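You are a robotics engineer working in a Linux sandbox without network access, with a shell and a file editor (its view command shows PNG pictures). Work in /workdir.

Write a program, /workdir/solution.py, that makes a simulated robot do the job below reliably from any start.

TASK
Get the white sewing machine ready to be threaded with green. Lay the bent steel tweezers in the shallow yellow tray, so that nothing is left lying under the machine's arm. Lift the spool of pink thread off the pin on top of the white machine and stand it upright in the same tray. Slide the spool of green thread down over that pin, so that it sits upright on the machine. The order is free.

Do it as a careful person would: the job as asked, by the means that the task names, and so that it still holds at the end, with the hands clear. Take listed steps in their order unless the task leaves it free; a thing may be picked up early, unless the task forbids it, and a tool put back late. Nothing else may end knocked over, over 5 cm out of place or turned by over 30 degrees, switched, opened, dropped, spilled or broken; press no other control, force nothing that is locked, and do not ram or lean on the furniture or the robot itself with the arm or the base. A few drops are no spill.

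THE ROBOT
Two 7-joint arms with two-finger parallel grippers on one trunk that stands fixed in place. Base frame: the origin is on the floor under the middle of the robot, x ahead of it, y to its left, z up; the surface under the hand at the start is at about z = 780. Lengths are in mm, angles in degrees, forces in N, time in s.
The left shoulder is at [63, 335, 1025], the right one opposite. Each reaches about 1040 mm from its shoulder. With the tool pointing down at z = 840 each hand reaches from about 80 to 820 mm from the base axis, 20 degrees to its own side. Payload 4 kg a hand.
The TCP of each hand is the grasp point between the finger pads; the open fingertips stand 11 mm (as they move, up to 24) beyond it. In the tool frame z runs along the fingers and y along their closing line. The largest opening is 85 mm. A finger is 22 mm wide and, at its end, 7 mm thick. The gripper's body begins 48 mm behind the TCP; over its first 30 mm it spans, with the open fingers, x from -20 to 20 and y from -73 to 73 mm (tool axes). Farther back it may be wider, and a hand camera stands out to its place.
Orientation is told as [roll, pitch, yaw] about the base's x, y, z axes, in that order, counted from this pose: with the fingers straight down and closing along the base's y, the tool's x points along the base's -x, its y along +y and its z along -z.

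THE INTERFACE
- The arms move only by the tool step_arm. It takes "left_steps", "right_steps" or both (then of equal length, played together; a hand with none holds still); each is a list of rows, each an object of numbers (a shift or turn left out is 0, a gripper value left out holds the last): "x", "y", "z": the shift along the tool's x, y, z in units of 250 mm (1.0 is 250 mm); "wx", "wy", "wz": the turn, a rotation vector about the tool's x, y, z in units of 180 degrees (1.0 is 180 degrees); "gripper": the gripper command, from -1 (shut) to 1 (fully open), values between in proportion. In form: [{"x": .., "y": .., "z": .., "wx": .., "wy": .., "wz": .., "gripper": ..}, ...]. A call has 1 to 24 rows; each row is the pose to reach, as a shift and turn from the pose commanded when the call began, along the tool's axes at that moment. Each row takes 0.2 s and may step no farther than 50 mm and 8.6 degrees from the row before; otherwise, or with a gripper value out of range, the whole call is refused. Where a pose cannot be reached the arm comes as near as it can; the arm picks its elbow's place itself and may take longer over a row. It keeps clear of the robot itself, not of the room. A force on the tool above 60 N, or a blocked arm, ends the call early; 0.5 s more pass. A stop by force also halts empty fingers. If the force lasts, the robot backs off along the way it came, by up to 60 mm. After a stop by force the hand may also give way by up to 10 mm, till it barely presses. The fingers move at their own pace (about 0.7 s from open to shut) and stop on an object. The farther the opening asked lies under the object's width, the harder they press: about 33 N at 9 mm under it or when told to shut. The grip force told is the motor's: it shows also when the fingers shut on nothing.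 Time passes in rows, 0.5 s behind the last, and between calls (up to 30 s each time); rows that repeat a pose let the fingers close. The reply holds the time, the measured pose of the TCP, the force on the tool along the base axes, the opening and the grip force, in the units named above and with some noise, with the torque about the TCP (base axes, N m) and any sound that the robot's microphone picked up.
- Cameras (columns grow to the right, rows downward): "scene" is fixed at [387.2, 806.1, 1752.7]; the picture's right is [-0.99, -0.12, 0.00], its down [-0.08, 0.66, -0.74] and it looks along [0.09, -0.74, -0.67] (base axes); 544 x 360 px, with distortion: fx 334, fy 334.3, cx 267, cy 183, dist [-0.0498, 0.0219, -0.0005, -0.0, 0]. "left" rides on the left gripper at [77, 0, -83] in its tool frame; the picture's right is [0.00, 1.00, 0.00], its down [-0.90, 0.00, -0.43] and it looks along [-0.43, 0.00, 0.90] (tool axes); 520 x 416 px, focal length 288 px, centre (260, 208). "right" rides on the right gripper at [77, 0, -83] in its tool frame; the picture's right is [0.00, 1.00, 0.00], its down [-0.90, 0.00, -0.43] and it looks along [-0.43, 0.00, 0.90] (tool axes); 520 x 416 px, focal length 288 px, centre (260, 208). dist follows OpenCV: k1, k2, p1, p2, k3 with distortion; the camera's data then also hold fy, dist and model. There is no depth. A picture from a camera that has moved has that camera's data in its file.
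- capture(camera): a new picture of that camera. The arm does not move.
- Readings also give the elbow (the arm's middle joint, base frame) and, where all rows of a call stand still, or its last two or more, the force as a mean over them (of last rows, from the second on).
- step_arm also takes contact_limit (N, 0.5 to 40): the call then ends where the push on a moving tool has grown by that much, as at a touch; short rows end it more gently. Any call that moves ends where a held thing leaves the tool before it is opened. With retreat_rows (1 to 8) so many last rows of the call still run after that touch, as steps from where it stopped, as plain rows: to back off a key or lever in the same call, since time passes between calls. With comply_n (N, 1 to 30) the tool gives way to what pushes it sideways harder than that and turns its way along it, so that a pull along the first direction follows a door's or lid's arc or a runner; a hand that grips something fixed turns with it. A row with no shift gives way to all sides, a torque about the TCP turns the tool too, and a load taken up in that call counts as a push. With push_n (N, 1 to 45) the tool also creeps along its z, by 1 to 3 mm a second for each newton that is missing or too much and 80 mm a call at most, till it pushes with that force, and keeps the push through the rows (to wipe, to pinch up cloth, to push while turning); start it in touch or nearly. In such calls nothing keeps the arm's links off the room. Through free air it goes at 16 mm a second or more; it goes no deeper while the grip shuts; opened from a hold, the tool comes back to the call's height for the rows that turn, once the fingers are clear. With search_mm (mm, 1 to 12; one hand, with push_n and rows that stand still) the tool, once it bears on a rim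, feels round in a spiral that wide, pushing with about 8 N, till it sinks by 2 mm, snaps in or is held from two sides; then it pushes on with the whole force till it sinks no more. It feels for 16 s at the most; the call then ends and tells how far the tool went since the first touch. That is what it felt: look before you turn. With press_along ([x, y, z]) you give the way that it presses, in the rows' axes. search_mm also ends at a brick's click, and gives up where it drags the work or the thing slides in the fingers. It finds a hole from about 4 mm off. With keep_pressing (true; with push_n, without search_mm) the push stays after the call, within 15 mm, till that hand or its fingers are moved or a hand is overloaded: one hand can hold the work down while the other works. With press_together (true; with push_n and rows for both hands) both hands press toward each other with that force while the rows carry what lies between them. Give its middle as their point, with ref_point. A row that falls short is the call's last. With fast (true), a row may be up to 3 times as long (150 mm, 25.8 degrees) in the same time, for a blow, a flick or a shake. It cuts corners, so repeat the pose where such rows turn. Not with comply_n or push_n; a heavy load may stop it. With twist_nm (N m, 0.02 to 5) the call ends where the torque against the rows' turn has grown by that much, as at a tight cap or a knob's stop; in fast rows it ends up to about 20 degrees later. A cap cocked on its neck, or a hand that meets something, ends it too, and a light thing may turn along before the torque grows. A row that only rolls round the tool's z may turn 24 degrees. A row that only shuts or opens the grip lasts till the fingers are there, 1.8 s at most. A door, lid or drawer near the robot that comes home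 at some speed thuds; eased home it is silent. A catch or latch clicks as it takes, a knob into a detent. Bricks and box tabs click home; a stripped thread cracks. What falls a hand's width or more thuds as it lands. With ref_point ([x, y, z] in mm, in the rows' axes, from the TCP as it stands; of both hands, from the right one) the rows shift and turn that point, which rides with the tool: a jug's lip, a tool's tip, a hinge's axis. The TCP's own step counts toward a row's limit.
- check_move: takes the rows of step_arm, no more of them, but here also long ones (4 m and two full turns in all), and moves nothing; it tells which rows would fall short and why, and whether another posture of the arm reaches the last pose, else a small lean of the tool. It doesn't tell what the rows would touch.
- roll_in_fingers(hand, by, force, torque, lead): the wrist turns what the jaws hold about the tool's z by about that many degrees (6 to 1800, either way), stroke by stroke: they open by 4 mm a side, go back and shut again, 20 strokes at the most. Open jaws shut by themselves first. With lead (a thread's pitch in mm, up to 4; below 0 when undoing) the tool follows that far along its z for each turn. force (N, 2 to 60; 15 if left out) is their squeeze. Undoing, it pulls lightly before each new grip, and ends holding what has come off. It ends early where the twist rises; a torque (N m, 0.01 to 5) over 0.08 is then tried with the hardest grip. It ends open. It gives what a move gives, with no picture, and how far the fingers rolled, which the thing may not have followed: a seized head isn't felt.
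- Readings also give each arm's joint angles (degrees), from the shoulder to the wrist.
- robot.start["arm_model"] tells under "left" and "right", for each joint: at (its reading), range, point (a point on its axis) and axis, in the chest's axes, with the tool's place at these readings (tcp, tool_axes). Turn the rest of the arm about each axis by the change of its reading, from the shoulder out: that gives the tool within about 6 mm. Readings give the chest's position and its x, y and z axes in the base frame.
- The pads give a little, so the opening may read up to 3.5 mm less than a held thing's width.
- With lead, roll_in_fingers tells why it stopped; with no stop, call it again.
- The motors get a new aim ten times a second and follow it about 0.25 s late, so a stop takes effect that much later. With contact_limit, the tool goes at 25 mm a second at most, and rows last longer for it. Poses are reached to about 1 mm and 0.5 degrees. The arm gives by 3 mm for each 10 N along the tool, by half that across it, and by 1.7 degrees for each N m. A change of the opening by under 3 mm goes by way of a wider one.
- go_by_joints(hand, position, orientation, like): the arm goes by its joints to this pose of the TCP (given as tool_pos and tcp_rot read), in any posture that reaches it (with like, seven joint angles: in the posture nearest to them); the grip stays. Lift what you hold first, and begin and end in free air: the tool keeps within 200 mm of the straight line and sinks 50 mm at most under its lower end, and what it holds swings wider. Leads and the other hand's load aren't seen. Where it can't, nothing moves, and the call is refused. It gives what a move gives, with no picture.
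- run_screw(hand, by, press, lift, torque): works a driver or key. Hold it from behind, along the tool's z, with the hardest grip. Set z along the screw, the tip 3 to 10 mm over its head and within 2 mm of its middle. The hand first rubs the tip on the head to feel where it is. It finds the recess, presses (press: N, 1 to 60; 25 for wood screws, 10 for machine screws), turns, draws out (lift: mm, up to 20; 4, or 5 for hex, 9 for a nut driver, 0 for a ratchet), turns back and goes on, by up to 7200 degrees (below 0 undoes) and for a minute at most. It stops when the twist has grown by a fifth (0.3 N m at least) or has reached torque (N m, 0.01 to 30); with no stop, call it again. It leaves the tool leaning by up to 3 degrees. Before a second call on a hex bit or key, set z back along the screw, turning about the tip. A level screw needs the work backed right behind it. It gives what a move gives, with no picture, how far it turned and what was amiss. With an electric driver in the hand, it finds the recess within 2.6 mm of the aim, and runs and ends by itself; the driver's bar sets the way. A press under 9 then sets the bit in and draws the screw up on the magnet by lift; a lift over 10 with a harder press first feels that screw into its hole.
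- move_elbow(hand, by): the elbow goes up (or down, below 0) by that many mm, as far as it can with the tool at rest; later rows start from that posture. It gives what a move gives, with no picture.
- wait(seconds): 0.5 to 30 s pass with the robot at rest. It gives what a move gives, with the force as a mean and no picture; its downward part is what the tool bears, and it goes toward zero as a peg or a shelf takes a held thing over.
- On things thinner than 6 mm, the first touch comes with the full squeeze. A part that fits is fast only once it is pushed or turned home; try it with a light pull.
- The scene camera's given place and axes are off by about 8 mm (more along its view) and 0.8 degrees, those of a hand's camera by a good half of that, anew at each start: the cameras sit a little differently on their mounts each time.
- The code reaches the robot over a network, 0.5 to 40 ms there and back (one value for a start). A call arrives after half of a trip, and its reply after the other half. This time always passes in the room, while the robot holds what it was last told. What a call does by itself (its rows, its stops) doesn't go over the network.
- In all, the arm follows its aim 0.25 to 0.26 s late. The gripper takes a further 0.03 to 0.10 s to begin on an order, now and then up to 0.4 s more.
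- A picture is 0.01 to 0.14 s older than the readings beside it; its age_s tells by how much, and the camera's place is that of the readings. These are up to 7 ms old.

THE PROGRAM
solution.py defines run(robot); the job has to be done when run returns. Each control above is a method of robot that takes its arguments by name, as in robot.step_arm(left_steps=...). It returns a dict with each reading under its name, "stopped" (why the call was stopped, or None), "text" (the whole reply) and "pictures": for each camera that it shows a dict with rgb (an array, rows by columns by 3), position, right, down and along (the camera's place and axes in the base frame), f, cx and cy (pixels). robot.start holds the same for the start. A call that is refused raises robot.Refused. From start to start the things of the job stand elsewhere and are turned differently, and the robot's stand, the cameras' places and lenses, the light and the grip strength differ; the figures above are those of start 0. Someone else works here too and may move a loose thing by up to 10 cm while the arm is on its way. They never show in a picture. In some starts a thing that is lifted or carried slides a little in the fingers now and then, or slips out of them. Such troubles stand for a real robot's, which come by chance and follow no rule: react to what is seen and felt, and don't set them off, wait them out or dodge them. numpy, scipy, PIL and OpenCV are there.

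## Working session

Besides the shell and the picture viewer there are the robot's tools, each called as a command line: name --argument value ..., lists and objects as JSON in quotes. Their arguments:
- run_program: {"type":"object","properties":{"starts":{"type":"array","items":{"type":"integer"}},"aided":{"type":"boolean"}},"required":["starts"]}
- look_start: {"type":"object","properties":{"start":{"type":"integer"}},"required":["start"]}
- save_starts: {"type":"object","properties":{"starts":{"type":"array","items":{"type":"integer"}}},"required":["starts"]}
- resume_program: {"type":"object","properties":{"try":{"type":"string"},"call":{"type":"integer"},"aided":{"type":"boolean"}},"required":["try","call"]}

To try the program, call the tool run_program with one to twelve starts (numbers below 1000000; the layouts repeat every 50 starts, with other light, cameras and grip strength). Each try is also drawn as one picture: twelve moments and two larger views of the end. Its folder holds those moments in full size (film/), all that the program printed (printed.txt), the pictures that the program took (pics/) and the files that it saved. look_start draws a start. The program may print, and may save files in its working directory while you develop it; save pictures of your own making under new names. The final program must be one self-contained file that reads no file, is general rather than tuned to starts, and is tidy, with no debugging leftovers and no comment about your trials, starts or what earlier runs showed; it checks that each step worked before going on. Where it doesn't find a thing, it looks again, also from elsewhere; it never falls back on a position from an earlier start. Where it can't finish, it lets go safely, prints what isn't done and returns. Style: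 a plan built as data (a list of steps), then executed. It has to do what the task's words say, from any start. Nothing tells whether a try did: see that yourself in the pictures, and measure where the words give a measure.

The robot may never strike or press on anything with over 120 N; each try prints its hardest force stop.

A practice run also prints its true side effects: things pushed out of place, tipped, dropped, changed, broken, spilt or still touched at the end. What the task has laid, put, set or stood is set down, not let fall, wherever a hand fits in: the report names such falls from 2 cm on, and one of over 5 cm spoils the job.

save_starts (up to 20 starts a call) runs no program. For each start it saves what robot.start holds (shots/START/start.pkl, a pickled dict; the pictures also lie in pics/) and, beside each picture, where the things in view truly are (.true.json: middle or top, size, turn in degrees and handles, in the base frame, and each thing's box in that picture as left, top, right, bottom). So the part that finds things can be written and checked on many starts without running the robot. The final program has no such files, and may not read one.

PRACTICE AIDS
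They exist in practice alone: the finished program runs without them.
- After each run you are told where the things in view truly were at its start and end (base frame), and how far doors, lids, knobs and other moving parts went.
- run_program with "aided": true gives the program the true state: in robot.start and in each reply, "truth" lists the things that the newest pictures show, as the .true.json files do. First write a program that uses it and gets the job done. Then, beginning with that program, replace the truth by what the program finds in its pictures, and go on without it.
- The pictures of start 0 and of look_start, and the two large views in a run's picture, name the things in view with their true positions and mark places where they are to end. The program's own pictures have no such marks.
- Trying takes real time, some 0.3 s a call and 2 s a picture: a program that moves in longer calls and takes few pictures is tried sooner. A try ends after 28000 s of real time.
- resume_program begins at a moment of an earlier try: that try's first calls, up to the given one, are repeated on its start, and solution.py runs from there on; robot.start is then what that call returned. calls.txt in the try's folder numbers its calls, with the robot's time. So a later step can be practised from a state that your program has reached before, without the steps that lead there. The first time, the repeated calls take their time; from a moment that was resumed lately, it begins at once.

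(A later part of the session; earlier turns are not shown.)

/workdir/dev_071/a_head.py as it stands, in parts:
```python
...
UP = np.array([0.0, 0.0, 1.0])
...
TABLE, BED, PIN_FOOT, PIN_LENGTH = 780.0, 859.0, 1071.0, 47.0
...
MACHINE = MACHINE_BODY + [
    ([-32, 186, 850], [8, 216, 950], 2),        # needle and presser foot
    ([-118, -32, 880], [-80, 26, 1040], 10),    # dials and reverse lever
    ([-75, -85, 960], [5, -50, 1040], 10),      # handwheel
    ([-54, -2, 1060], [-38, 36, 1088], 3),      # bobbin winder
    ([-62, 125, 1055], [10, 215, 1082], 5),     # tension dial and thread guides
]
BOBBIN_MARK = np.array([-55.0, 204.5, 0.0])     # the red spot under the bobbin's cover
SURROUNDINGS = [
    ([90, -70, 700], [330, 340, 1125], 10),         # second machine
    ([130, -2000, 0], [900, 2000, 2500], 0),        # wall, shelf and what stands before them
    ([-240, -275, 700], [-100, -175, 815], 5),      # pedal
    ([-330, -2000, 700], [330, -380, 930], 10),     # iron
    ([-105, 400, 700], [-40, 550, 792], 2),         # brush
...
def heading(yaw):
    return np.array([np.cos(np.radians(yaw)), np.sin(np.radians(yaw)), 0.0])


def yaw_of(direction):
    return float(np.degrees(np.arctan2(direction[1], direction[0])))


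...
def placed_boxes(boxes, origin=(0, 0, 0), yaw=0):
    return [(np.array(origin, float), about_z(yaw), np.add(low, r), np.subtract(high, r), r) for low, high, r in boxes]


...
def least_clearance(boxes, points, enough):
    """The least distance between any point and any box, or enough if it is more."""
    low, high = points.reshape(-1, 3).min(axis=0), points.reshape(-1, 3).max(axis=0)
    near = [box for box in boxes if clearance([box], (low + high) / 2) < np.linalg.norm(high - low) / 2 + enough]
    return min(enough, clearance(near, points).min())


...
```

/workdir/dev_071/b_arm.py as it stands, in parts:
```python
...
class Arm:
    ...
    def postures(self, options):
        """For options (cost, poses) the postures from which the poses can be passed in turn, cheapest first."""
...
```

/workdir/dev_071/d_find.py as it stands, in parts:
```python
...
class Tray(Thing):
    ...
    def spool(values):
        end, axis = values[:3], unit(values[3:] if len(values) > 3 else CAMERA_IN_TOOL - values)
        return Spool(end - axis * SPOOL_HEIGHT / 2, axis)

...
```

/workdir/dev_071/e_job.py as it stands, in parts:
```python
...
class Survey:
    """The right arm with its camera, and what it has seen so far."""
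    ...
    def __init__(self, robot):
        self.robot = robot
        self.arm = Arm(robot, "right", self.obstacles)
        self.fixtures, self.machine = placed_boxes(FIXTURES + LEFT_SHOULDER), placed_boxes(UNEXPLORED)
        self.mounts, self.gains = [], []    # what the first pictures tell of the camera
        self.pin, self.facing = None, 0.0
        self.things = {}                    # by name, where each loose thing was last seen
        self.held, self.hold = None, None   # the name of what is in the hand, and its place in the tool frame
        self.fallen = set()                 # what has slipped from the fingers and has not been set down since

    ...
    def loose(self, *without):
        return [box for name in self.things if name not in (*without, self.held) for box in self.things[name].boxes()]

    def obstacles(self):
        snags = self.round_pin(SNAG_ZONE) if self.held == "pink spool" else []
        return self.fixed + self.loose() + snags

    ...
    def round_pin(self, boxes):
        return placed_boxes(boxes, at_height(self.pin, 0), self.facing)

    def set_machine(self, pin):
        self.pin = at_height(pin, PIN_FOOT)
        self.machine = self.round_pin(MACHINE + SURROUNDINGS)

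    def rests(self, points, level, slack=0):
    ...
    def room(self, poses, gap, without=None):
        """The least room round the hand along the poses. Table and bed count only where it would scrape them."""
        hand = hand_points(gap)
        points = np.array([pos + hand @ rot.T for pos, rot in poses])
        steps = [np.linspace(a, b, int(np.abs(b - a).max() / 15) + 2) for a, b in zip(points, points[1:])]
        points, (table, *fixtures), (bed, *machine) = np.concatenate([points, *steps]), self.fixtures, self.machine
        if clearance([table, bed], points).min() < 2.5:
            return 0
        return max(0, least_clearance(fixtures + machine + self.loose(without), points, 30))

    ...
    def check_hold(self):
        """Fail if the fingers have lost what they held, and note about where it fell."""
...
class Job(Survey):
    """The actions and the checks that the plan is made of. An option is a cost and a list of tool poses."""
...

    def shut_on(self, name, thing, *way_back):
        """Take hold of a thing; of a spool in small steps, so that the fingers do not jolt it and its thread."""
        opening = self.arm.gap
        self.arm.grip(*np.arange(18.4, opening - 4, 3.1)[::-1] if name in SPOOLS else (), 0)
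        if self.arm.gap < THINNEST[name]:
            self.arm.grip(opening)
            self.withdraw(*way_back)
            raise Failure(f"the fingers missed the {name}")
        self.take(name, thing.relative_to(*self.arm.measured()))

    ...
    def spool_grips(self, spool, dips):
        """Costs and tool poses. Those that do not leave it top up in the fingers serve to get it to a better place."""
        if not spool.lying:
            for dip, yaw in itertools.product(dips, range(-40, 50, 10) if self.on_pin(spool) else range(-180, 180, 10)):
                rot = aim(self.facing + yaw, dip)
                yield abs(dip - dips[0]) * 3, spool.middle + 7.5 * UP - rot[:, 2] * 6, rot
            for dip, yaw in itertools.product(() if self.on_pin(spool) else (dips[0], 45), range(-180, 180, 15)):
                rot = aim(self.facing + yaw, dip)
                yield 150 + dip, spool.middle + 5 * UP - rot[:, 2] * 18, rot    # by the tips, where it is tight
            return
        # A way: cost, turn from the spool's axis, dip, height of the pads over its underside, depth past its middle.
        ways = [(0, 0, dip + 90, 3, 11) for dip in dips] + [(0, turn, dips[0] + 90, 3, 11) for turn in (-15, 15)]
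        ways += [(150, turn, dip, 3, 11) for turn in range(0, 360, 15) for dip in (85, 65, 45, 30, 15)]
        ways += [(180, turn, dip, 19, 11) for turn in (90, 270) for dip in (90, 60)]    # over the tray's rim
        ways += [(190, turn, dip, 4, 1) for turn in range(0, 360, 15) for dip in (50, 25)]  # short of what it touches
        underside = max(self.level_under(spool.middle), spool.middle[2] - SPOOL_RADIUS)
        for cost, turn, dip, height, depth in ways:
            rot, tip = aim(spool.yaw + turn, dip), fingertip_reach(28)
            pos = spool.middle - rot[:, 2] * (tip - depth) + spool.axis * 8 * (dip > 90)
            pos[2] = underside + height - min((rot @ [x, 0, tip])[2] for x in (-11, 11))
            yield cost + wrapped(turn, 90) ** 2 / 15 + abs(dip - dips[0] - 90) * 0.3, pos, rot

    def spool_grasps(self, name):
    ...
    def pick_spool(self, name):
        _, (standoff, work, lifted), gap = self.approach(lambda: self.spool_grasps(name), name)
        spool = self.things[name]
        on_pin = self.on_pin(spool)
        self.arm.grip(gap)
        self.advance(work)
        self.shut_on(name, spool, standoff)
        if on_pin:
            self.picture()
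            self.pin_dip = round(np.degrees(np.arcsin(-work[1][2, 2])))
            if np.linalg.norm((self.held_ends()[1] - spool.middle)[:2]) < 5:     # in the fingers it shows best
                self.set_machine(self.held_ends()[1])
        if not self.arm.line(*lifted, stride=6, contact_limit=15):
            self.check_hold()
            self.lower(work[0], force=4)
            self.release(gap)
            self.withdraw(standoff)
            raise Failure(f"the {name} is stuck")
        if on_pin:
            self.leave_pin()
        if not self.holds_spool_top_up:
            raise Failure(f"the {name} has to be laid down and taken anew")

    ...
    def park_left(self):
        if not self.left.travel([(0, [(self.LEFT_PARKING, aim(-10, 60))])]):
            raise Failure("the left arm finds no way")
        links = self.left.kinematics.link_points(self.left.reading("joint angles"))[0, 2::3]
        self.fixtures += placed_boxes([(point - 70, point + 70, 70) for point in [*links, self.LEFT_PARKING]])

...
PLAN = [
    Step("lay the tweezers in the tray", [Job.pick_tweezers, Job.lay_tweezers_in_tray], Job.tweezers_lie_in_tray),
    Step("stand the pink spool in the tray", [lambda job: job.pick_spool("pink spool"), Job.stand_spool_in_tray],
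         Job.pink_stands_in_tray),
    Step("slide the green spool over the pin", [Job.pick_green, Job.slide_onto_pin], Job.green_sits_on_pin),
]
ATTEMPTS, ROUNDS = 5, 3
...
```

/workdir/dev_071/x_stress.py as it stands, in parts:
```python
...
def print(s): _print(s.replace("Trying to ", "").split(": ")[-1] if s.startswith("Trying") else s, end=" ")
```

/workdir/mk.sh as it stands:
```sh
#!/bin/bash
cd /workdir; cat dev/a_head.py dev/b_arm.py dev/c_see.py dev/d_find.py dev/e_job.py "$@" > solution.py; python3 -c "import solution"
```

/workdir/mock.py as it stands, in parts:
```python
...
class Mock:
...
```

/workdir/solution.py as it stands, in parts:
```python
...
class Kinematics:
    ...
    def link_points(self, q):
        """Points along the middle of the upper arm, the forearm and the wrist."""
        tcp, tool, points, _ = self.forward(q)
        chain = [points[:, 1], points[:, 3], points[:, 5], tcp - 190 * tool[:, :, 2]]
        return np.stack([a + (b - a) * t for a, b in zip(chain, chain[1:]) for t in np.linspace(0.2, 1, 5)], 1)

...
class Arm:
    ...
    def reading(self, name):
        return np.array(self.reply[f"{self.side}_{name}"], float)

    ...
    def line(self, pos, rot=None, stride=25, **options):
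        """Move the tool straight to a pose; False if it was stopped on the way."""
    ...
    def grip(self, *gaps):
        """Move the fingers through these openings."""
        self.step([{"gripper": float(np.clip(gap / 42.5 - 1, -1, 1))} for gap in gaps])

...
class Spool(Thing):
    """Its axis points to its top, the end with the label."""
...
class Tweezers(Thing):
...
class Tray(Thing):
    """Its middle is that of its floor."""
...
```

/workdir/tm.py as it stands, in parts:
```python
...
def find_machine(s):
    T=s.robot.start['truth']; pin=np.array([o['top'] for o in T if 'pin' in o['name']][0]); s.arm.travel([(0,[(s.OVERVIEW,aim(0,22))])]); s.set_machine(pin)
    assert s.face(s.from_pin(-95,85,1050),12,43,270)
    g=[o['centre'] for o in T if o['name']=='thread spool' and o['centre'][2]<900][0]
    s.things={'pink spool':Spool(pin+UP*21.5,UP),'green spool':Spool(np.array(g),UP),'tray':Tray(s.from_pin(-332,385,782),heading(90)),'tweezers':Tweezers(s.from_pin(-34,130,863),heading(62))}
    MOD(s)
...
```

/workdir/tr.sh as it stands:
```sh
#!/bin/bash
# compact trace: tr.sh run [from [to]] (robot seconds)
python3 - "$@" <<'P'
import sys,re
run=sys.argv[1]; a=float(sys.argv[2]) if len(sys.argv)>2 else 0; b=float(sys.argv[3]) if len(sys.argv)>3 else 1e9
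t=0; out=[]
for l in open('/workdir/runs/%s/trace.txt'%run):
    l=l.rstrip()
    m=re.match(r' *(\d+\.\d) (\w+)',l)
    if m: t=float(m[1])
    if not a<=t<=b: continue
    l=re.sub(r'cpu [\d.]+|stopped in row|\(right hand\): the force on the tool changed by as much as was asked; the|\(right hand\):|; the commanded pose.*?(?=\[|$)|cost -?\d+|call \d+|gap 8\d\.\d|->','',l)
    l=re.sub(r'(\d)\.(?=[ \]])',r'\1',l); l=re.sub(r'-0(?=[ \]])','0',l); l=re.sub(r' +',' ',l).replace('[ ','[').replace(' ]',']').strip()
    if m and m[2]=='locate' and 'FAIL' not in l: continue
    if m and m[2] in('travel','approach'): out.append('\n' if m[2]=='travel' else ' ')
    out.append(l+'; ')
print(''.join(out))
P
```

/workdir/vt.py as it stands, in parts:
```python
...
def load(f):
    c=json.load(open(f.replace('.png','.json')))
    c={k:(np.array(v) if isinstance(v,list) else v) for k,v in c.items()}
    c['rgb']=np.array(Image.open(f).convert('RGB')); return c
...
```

View /workdir/pics/z.png

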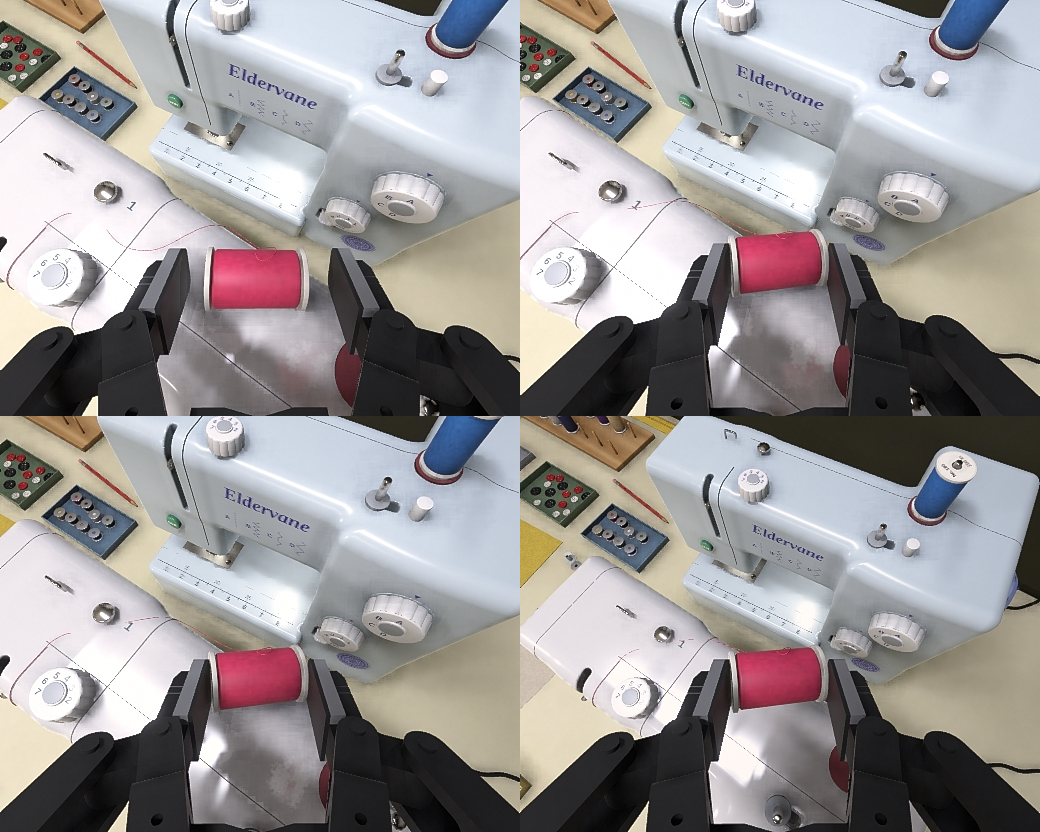

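```bash
cd /workdir; python3 - <<'P'
def edit(p,pairs):
    s=open(p).read()
    for a,b in pairs:
        assert s.count(a)==1,a; s=s.replace(a,b)
    open(p,'w').write(s)
edit('dev/a_head.py',[('''BOBBIN_MARK = np''','''PIN = [([-10, -10, 1050], [10, 10, PIN_FOOT + PIN_LENGTH + 5], 10)]     # so thick that it fits in no gap of the hand
BOBBIN_MARK = np''')])
edit('dev/e_job.py',[
('''        self.pin, self.facing = None, 0.0
''','''        self.pin, self.facing, self.pin_boxes = None, 0.0, []
'''),
("return self.fixed + self.loose() + snags","return self.fixed + self.pin_boxes + self.loose() + snags"),
("        self.machine = self.round_pin(MACHINE + SURROUNDINGS)\n","        self.machine, self.pin_boxes = self.round_pin(MACHINE + SURROUNDINGS), self.round_pin(PIN)\n"),
("least_clearance(fixtures + machine + self.loose(without), points, 30)","least_clearance(fixtures + machine + self.pin_boxes + self.loose(without), points, 30)"),
('''        if not self.arm.line(*lifted, stride=6, contact_limit=15):
            self.check_hold()
''','''        if not self.lift(*lifted):
'''),
('''    def shut_on(self, name''','''    def lift(self, pos, rot):
        """Raise the load gently; False if something holds it back. One stop may be just a push that has eased."""
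        for _ in range(2):
            if self.arm.line(pos, rot, stride=6, contact_limit=15):
                return True
            self.check_hold()
        return False

    def shut_on(self, name''')])
P
cat > dev/x_res2.py <<'P'

_init = Job.__init__
def init(j, robot):
    _init(j, robot)
    j.set_machine(np.array([752.5, -155, 1071.]))
    j.things = {"tray": Tray(np.array([420, 230, 782.]), heading(90)), "tweezers": Tweezers(np.array([424, 232, 786.]), heading(57)),
                "green spool": Spool(np.array([466, -114, 801.5]), UP), "pink spool": Spool(np.array([752, -105, 1075.]), UP)}
    j.fallen = {"pink spool"}
    links = j.left.kinematics.link_points(j.left.reading("joint angles"))[0, 2::3]
    j.fixtures += placed_boxes([(point - 70, point + 70, 70) for point in [*links, j.LEFT_PARKING]])
    j.arm.line(j.arm.pos + 90 * UP, stride=5); j.arm.grip(85)
Job.__init__ = init
P
./mk.sh; awk 'length>120' solution.py; timeout 500 python3 tm.py 3 9 13 26 10 2>&1 | cut -c1-200; ./mk.sh dev/x_log.py dev/x_res2.py
```

```text
3 twee y0 d25 c23; tray y57 d26 c4; pink y-10 d29 c-11; tray y75 d33 c-19; gree y80 d29 c-30; - y20 d29 c-8;The job is done.
   sim 135 cpu 21.9 0 [] []
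9 twee y0 d25 c23; tray y57 d26 c4; pink y-10 d29 c-11; tray y75 d34 c-19; gree y130 d29 c-30; - y29 d29 c-8;The job is done.
   sim 149 cpu 20.1 0 [] []
13 twee y0 d25 c23; tray y57 d26 c4; pink y10 d23 c16; tray y29 d26 c-18; gree y59 d23 c-30; - y10 d22 c-4;The job is done.
   sim 135 cpu 18.0 0 [] []
26 twee y0 d25 c70; tray y123 d39 c55; pink y29 d29 c-8; tray y90 d34 c-18; gree y130 d29 c-30; - y40 d29 c-8;The job is done.
   sim 154 cpu 21.9 0 [] []
10 twee y0 d25 c46; tray y123 d39 c55; pink y10 d29 c-8; tray y90 d33 c-18; gree y110 d29 c-30; - y39 d30 c-8;The job is done.
   sim 150 cpu 22.3 0 [] []
```

resume_program --try "071_start633" --call 109 --aided true

```text
start 633: the program ran to its end; ended at 1112 s after 429 calls; force stops 0; side effects: spool pink tipped; picture: runs/073_start633/film.png
truly, at the start (base frame, mm): bent tweezers middle [718.0, -26.0, 865.0], turned 62.0 degrees; empty parts tray top [420.0, 230.0, 782.0], turned -90.0 degrees; thread spool middle [752.0, -155.0, 1093.0], turned 96.0 degrees; thread spool middle [466.0, -114.0, 801.0], turned -155.0 degrees; front machine spool pin top [752.0, -155.0, 1071.0], turned -90.0 degrees; front machine stitch dial middle [646.0, -158.0, 1010.0], turned to 0.0 degrees (shut 0.0, open 180.0); front machine bobbin winder middle [706.0, -128.0, 1076.0], slid to 0.0 (shut 0.0, open 10.0); front machine tension dial middle [708.0, -12.0, 1073.0], turned to 80.0 degrees (shut 0.0, open 200.0); front machine stitch length dial middle [646.0, -158.0, 944.0], turned to 40.0 degrees (shut 0.0, open 120.0)
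truly, at the end (base frame, mm): bent tweezers middle [424.0, 232.0, 787.0], turned 57.0 degrees; empty parts tray top [420.0, 230.0, 782.0], turned -90.0 degrees; thread spool middle [753.0, -155.0, 1093.0], turned 153.0 degrees; front machine spool pin top [752.0, -155.0, 1071.0], turned -90.0 degrees; front machine stitch dial middle [646.0, -158.0, 1010.0], turned to 0.0 degrees (shut 0.0, open 180.0); front machine bobbin winder middle [706.0, -128.0, 1076.0], slid to 0.0 (shut 0.0, open 10.0); front machine tension dial middle [708.0, -12.0, 1073.0], turned to 80.0 degrees (shut 0.0, open 200.0); front machine stitch length dial middle [646.0, -158.0, 944.0], turned to 40.0 degrees (shut 0.0, open 120.0)
truly, parts that move: front machine stitch dial turns from 0 (shut) to 180 (open) degrees: 0 at the start, 0 to 0 on the way, 0 at the end; front machine bobbin winder slides from 0 (shut) to 10 (open) mm: 0 at the start, 0 to 0 on the way, 0 at the end; front machine tension dial turns from 0 (shut) to 200 (open) degrees: 80 at the start, 80 to 80 on the way, 80 at the end; front machine stitch length dial turns from 0 (shut) to 120 (open) degrees: 40 at the start, 40 to 40 on the way, 40 at the end; rear machine stitch dial turns from 0 (shut) to 180 (open) degrees: 0 at the start, 0 to 0 on the way, 0 at the end; rear machine bobbin winder slides from 0 (shut) to 10 (open) mm: 0 at the start, 0 to 0 on the way, 0 at the end; front machine handwheel turns from 0 (shut) to 360 (open) degrees: -0 at the start, -0 to -0 on the way, -0 at the end; rear machine tension dial turns from 0 (shut) to 200 (open) degrees: 80 at the start, 80 to 80 on the way, 80 at the end
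Trying to stand the pink spool in the tray: the fingers missed the pink spool.
Cannot stand the pink spool in the tray: there is no sight of the pink spool.
Cannot stand the pink spool in the tray: there is no sight of the pink spool.
Cannot stand the pink spool in the tray: there is no sight of the pink spool.
Not done: stand the pink spool in the tray.
```

```bash
cd /workdir; cp final_071.py solution.py; ./tr.sh 073_start633 | cut -c1-420 | head -24
```

```text
242.0 travel [408 174 938] yaw 75 dip 66; pic 0; saw tr err[0 1 0] 0 | tw err[-1 2 -1] 1 clarity 0.94; 
251.6 travel [622 -105 1139] yaw 0 dip 26; pic 1; saw pi err[4 0 -2] 84/86 y123; 
266.1 travel [715 -122 1228] yaw 33 dip 59; pic 2; saw gr err[0 0 0] 0/0 | pi err[1 0 -4] 87/86 y122 | tr err[0 1 0] 0;  272.8 approach pink spool [754 -93 1176] yaw 32 dip 59; 
294.7 travel [629 -90 1140] yaw 0 dip 26; pic 3; saw; 
312.3 travel [372 -293 1009] yaw 90 dip 33; pic 4; saw gr err[0 0 0] 0/0 | tr err[0 1 0] 0; 
317.1 travel [372 -43 1009] yaw 90 dip 33; pic 5; saw tr err[0 1 0] 0; 
320.7 travel [471 -135 1009] yaw 75 dip 33; pic 6; saw tr err[0 1 0] 0; 
325.4 travel [471 -305 1009] yaw 75 dip 33; pic 7; saw gr err[0 0 0] 0/0 | tr err[0 1 0] 0; 
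330.4 travel [311 -505 1009] yaw 75 dip 33; pic 8; saw gr err[0 0 0] 0/0 | tr err[0 1 0] 0; 
338.2 travel [491 65 1009] yaw 75 dip 33; pic 9; saw tr err[0 1 0] 0; 
342.2 travel [584 37 1009] yaw 44 dip 33; pic 10; saw tr err[0 1 0] 0; 
352.2 travel [441 -585 1009] yaw 75 dip 33; pic 11; saw gr err[0 0 0] 0/0 | tr err[0 1 0] 0; 
367.2 travel [578 -5 923] yaw 0 dip 26; pic 12; saw; 
373.2 travel [623 -155 1145] yaw 0 dip 26; pic 13; saw; 
377.7 travel [631 -71 1140] yaw -8 dip 26; pic 14; saw; 
390.7 travel [352 -292 1009] yaw 85 dip 33; pic 15; saw gr err[0 0 0] 0/0 | tr err[0 1 0] 0; 
394.7 travel [414 -39 1009] yaw 100 dip 33; pic 16; saw tr err[0 1 0] 0; 
400.6 travel [451 -129 1009] yaw 70 dip 33; pic 17; saw tr err[0 1 0] 0; 
405.5 travel [451 -299 1009] yaw 70 dip 33; pic 18; saw gr err[0 0 0] 0/0 | tr err[0 1 0] 0; 
410.3 travel [236 -470 1009] yaw 55 dip 33; pic 19; saw gr err[0 0 0] 0/0 | tr err[0 1 0] 0; 
420.5 travel [416 100 1009] yaw 55 dip 33; pic 20; saw tr err[0 1 0] 0; 
424.2 travel [570 52 1009] yaw 40 dip 33; pic 21; saw tr err[0 1 0] 0; 
441.8 travel [320 -508 1009] yaw 40 dip 33; pic 22; saw gr err[0 0 0] 0/0 | tr err[0 1 0] 0; 
```

```bash
cd /workdir
cat > tm5.py <<'P'
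from tm import *
import io,contextlib,pickle
L=pickle.load(open('runs/073_start633/log.pkl','rb'))
for k in (1,2): print(L[k]['things']['pink spool'],[(o['centre'],o['tilt']) for o in L[k]['truth'] if o['name']=='thread spool' and 1000<o['centre'][2]<1090])
import json
n=[n for n in range(30) if os.path.exists(f'shots/{n}') and any('pin' in o['name'] and abs(o['top'][0]-752)<5 and abs(o['top'][1]+155)<55 for o in json.load(open(f'shots/{n}/pics/000_scene.true.json'))['things'] if 'top' in o)]
j=Job(Mock(n[0],Kinematics))
with contextlib.redirect_stdout(io.StringIO()): j.park_left(); j.find_machine()
j.set_machine(np.array([752.5,-155,1071]))
for k in (1,2):
    j.things['pink spool']=Spool(*L[k]['things']['pink spool']); o=j.spool_grasps('pink spool'); P=j.arm.postures(o); order=list(dict.fromkeys(i for i,_ in P))
    print(k,len(o),len(order))
    for i in order[:10]+[i for i in np.argsort([x[0] for x in o]) if i not in order][:8]:
        p,R=o[i][1][1]; print('  ','ok' if i in order else '--',int(o[i][0]),np.round(p),'yaw %d dip %d'%(yaw_of(np.cross(UP,R[:,1])),np.degrees(np.arctan2(-R[2,2],R[2,0]))),int(o[i][2]))
P
python3 tm5.py
```

```text
(array([ 752., -105., 1075.]), array([0., 0., 1.])) [([758.0, -90.0, 1080.0], 86)]
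(array([ 761.9,  -90.3, 1078.2]), array([-0.6,  0.8,  0.1])) [([758.0, -90.0, 1080.0], 86)]
1 2 0
   -- 191 [ 755.  -93. 1093.] yaw -105 dip 45 46
   -- 191 [ 752.  -92. 1093.] yaw -90 dip 45 46
2 75 16
   ok 190 [ 757.  -94. 1116.] yaw 33 dip 59 63
   ok 222 [ 748.  -95. 1100.] yaw 18 dip 50 67
   ok 222 [ 753.  -91. 1099.] yaw 3 dip 45 69
   ok 223 [ 754.  -86. 1099.] yaw -26 dip 45 63
   ok 229 [ 752.  -85. 1095.] yaw -26 dip 29 63
   ok 228 [ 746.  -77. 1095.] yaw -41 dip 25 56
   ok 229 [ 751.  -91. 1095.] yaw 3 dip 29 69
   ok 230 [ 742.  -97. 1095.] yaw 18 dip 25 67
   ok 259 [ 747.  -91. 1100.] yaw 3 dip 50 69
   ok 254 [ 751.  -85. 1091.] yaw -26 dip 14 55
   -- -9 [ 754.  -78. 1100.] yaw 123 dip 119 46
   -- -8 [ 754.  -79. 1100.] yaw 123 dip 116 46
   -- -7 [ 755.  -80. 1100.] yaw 123 dip 113 46
   -- 3 [ 755.  -78. 1100.] yaw 108 dip 119 56
   -- 5 [ 753.  -79. 1100.] yaw 138 dip 119 56
   -- 147 [ 763.  -90. 1099.] yaw -146 dip 85 63
   -- 149 [ 761.  -91. 1099.] yaw 33 dip 85 63
   -- 152 [ 761.  -89. 1099.] yaw -56 dip 85 46
```

```bash
cd /workdir; python3 - <<'P'
p='dev/e_job.py'; s=open(p).read()
a='''        ways += [(180, turn, dip, 19, 11) for turn in (90, 270) for dip in (90, 60)]    # over the tray's rim
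'''
assert s.count(a)==1; s=s.replace(a,'')
b='''        underside = max(self.level_under'''
s=s.replace(b,'''        if spool.middle[2] < BED:
            ways += [(180, turn, dip, 19, 11) for turn in (90, 270) for dip in (90, 60)]    # over the tray's rim
'''+b)
open(p,'w').write(s)
P
cat >> dev/x_res2.py <<'P'
PLAN[:] = PLAN[1:2]; ROUNDS = 1; Survey.TABLE_SPOTS = Survey.TABLE_SPOTS[:1]
P
./mk.sh dev/x_log.py dev/x_res2.py
```

```text
(no output)
```

resume_program --try "071_start633" --call 109 --aided true

```text
start 633: the program ran to its end; ended at 377 s after 56 calls; force stops 0; side effects: none; picture: runs/074_start633/film.png
truly, at the start (base frame, mm): bent tweezers middle [718.0, -26.0, 865.0], turned 62.0 degrees; empty parts tray top [420.0, 230.0, 782.0], turned -90.0 degrees; thread spool middle [752.0, -155.0, 1093.0], turned 96.0 degrees; thread spool middle [466.0, -114.0, 801.0], turned -155.0 degrees; front machine spool pin top [752.0, -155.0, 1071.0], turned -90.0 degrees; front machine stitch dial middle [646.0, -158.0, 1010.0], turned to 0.0 degrees (shut 0.0, open 180.0); front machine bobbin winder middle [706.0, -128.0, 1076.0], slid to 0.0 (shut 0.0, open 10.0); front machine tension dial middle [708.0, -12.0, 1073.0], turned to 80.0 degrees (shut 0.0, open 200.0); front machine stitch length dial middle [646.0, -158.0, 944.0], turned to 40.0 degrees (shut 0.0, open 120.0)
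truly, at the end (base frame, mm): bent tweezers middle [424.0, 232.0, 787.0], turned 57.0 degrees; empty parts tray top [420.0, 230.0, 782.0], turned -90.0 degrees; thread spool middle [407.0, 265.0, 804.0], turned 179.0 degrees; thread spool middle [466.0, -114.0, 801.0], turned -155.0 degrees; front machine spool pin top [752.0, -155.0, 1071.0], turned -90.0 degrees; front machine stitch dial middle [646.0, -158.0, 1010.0], turned to 0.0 degrees (shut 0.0, open 180.0); front machine bobbin winder middle [706.0, -128.0, 1076.0], slid to 0.0 (shut 0.0, open 10.0); front machine tension dial middle [708.0, -12.0, 1073.0], turned to 80.0 degrees (shut 0.0, open 200.0); front machine stitch length dial middle [646.0, -158.0, 944.0], turned to 40.0 degrees (shut 0.0, open 120.0)
truly, parts that move: front machine stitch dial turns from 0 (shut) to 180 (open) degrees: 0 at the start, 0 to 0 on the way, 0 at the end; front machine bobbin winder slides from 0 (shut) to 10 (open) mm: 0 at the start, 0 to 0 on the way, 0 at the end; front machine tension dial turns from 0 (shut) to 200 (open) degrees: 80 at the start, 80 to 80 on the way, 80 at the end; front machine stitch length dial turns from 0 (shut) to 120 (open) degrees: 40 at the start, 40 to 40 on the way, 40 at the end; rear machine stitch dial turns from 0 (shut) to 180 (open) degrees: 0 at the start, 0 to 0 on the way, 0 at the end; rear machine bobbin winder slides from 0 (shut) to 10 (open) mm: 0 at the start, 0 to 0 on the way, 0 at the end; front machine handwheel turns from 0 (shut) to 360 (open) degrees: -0 at the start, -0 to -0 on the way, -0 at the end; rear machine tension dial turns from 0 (shut) to 200 (open) degrees: 80 at the start, 80 to 80 on the way, 80 at the end
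Trying to stand the pink spool in the tray: the pink spool has to be laid down and taken anew.
The job is done.
```

```bash
cd /workdir; cp final_071.py solution.py; ./tr.sh 074_start633 | cut -c1-420 | head -16
```

```text
244.8 travel [622 -105 1139] yaw 0 dip 26; pic 0; saw pi err[4 0 -2] 85/86 y123; 
256.8 travel [688 -116 1202] yaw 18 dip 50; pic 1; saw pi err[3 0 -4] 91/86 y121;  262.6 approach pink spool [746 -95 1160] yaw 16 dip 50; shut pink spool gap 42.9 [-5.1 0 28.3] [-22 -96 -14]; 
284.9 travel [408 25 932] yaw 0 dip 70; pic 2 gap 42.9 hold [-5.1 0 28.3] pi err[-4 -1 -3] 86/87 y104; saw gr err[0 0 0] 0/0 | tr err[0 0 0] 0;  287.2 approach [408 25 822] yaw 0 dip 70; stop 14 [407.8 24.9 820.7] [-0.3 0.6 -0.3] gap 42.9; 294.1 lower [408 25 822] -1.6; 295.1 release 54.0; 
303.9 travel [413 -108 887] yaw 90 dip 33; pic 3; saw gr err[0 0 0] 0/0 | pi err[0 2 0] 90/90 y74 | tr err[0 0 0] 0; 
322.6 travel [435 69 926] yaw 74 dip 113; pic 4; saw gr err[0 0 0] 0/0 | pi err[-1 0 0] 90/90 y73;  325.9 approach pink spool [424 29 869] yaw 73 dip 113; shut pink spool gap 27.9 [-5.4 0.8 20.3] [92 0 -39]; 
350.5 travel [321 180 891] yaw 45 dip 23; pic 5 gap 27.1 hold [-6 0.1 21.2] pi err[1 1 -1] 1/1; saw tr err[0 1 0] 0;  354.3 approach tray [396 255 818] yaw 45 dip 24; stop 14 [396.3 254.4 818.2] [-0.3 -1.1 0.6] gap 27.1; 362.7 lower [396 255 818] 0.5; 363.6 release 38.0; 
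370.1 travel [374 137 899] yaw 75 dip 33; pic 6; saw pi err[1 4 -3] 0/0 | tr err[-1 1 0] 0; 
377.3 travel [385 -150 1300] yaw 0 dip 22; 
```

```bash
cd /workdir; ./mk.sh; awk 'length>120' solution.py; cp solution.py cand_075.py; rm -rf dev_075; cp -r dev dev_075; diff final_071.py solution.py
```

```text
45a46
> PIN = [([-10, -10, 1050], [10, 10, PIN_FOOT + PIN_LENGTH + 5], 10)]     # so thick that it fits in no gap of the hand
892c893
<         self.pin, self.facing = None, 0.0
---
>         self.pin, self.facing, self.pin_boxes = None, 0.0, []
906c907
<         return self.fixed + self.loose() + snags
---
>         return self.fixed + self.pin_boxes + self.loose() + snags
916c917
<         self.machine = self.round_pin(MACHINE + SURROUNDINGS)
---
>         self.machine, self.pin_boxes = self.round_pin(MACHINE + SURROUNDINGS), self.round_pin(PIN)
938c939
<         return max(0, least_clearance(fixtures + machine + self.loose(without), points, 30))
---
>         return max(0, least_clearance(fixtures + machine + self.pin_boxes + self.loose(without), points, 30))
1140a1142,1149
>     def lift(self, pos, rot):
>         """Raise the load gently; False if something holds it back. One stop may be just a push that has eased."""
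>         for _ in range(2):
>             if self.arm.line(pos, rot, stride=6, contact_limit=15):
>                 return True
>             self.check_hold()
>         return False
> 
1275d1283
<         ways += [(180, turn, dip, 19, 11) for turn in (90, 270) for dip in (90, 60)]    # over the tray's rim
1276a1285,1286
>         if spool.middle[2] < BED:
>             ways += [(180, turn, dip, 19, 11) for turn in (90, 270) for dip in (90, 60)]    # over the tray's rim
1313,1314c1323
<         if not self.arm.line(*lifted, stride=6, contact_limit=15):
<             self.check_hold()
---
>         if not self.lift(*lifted):
```

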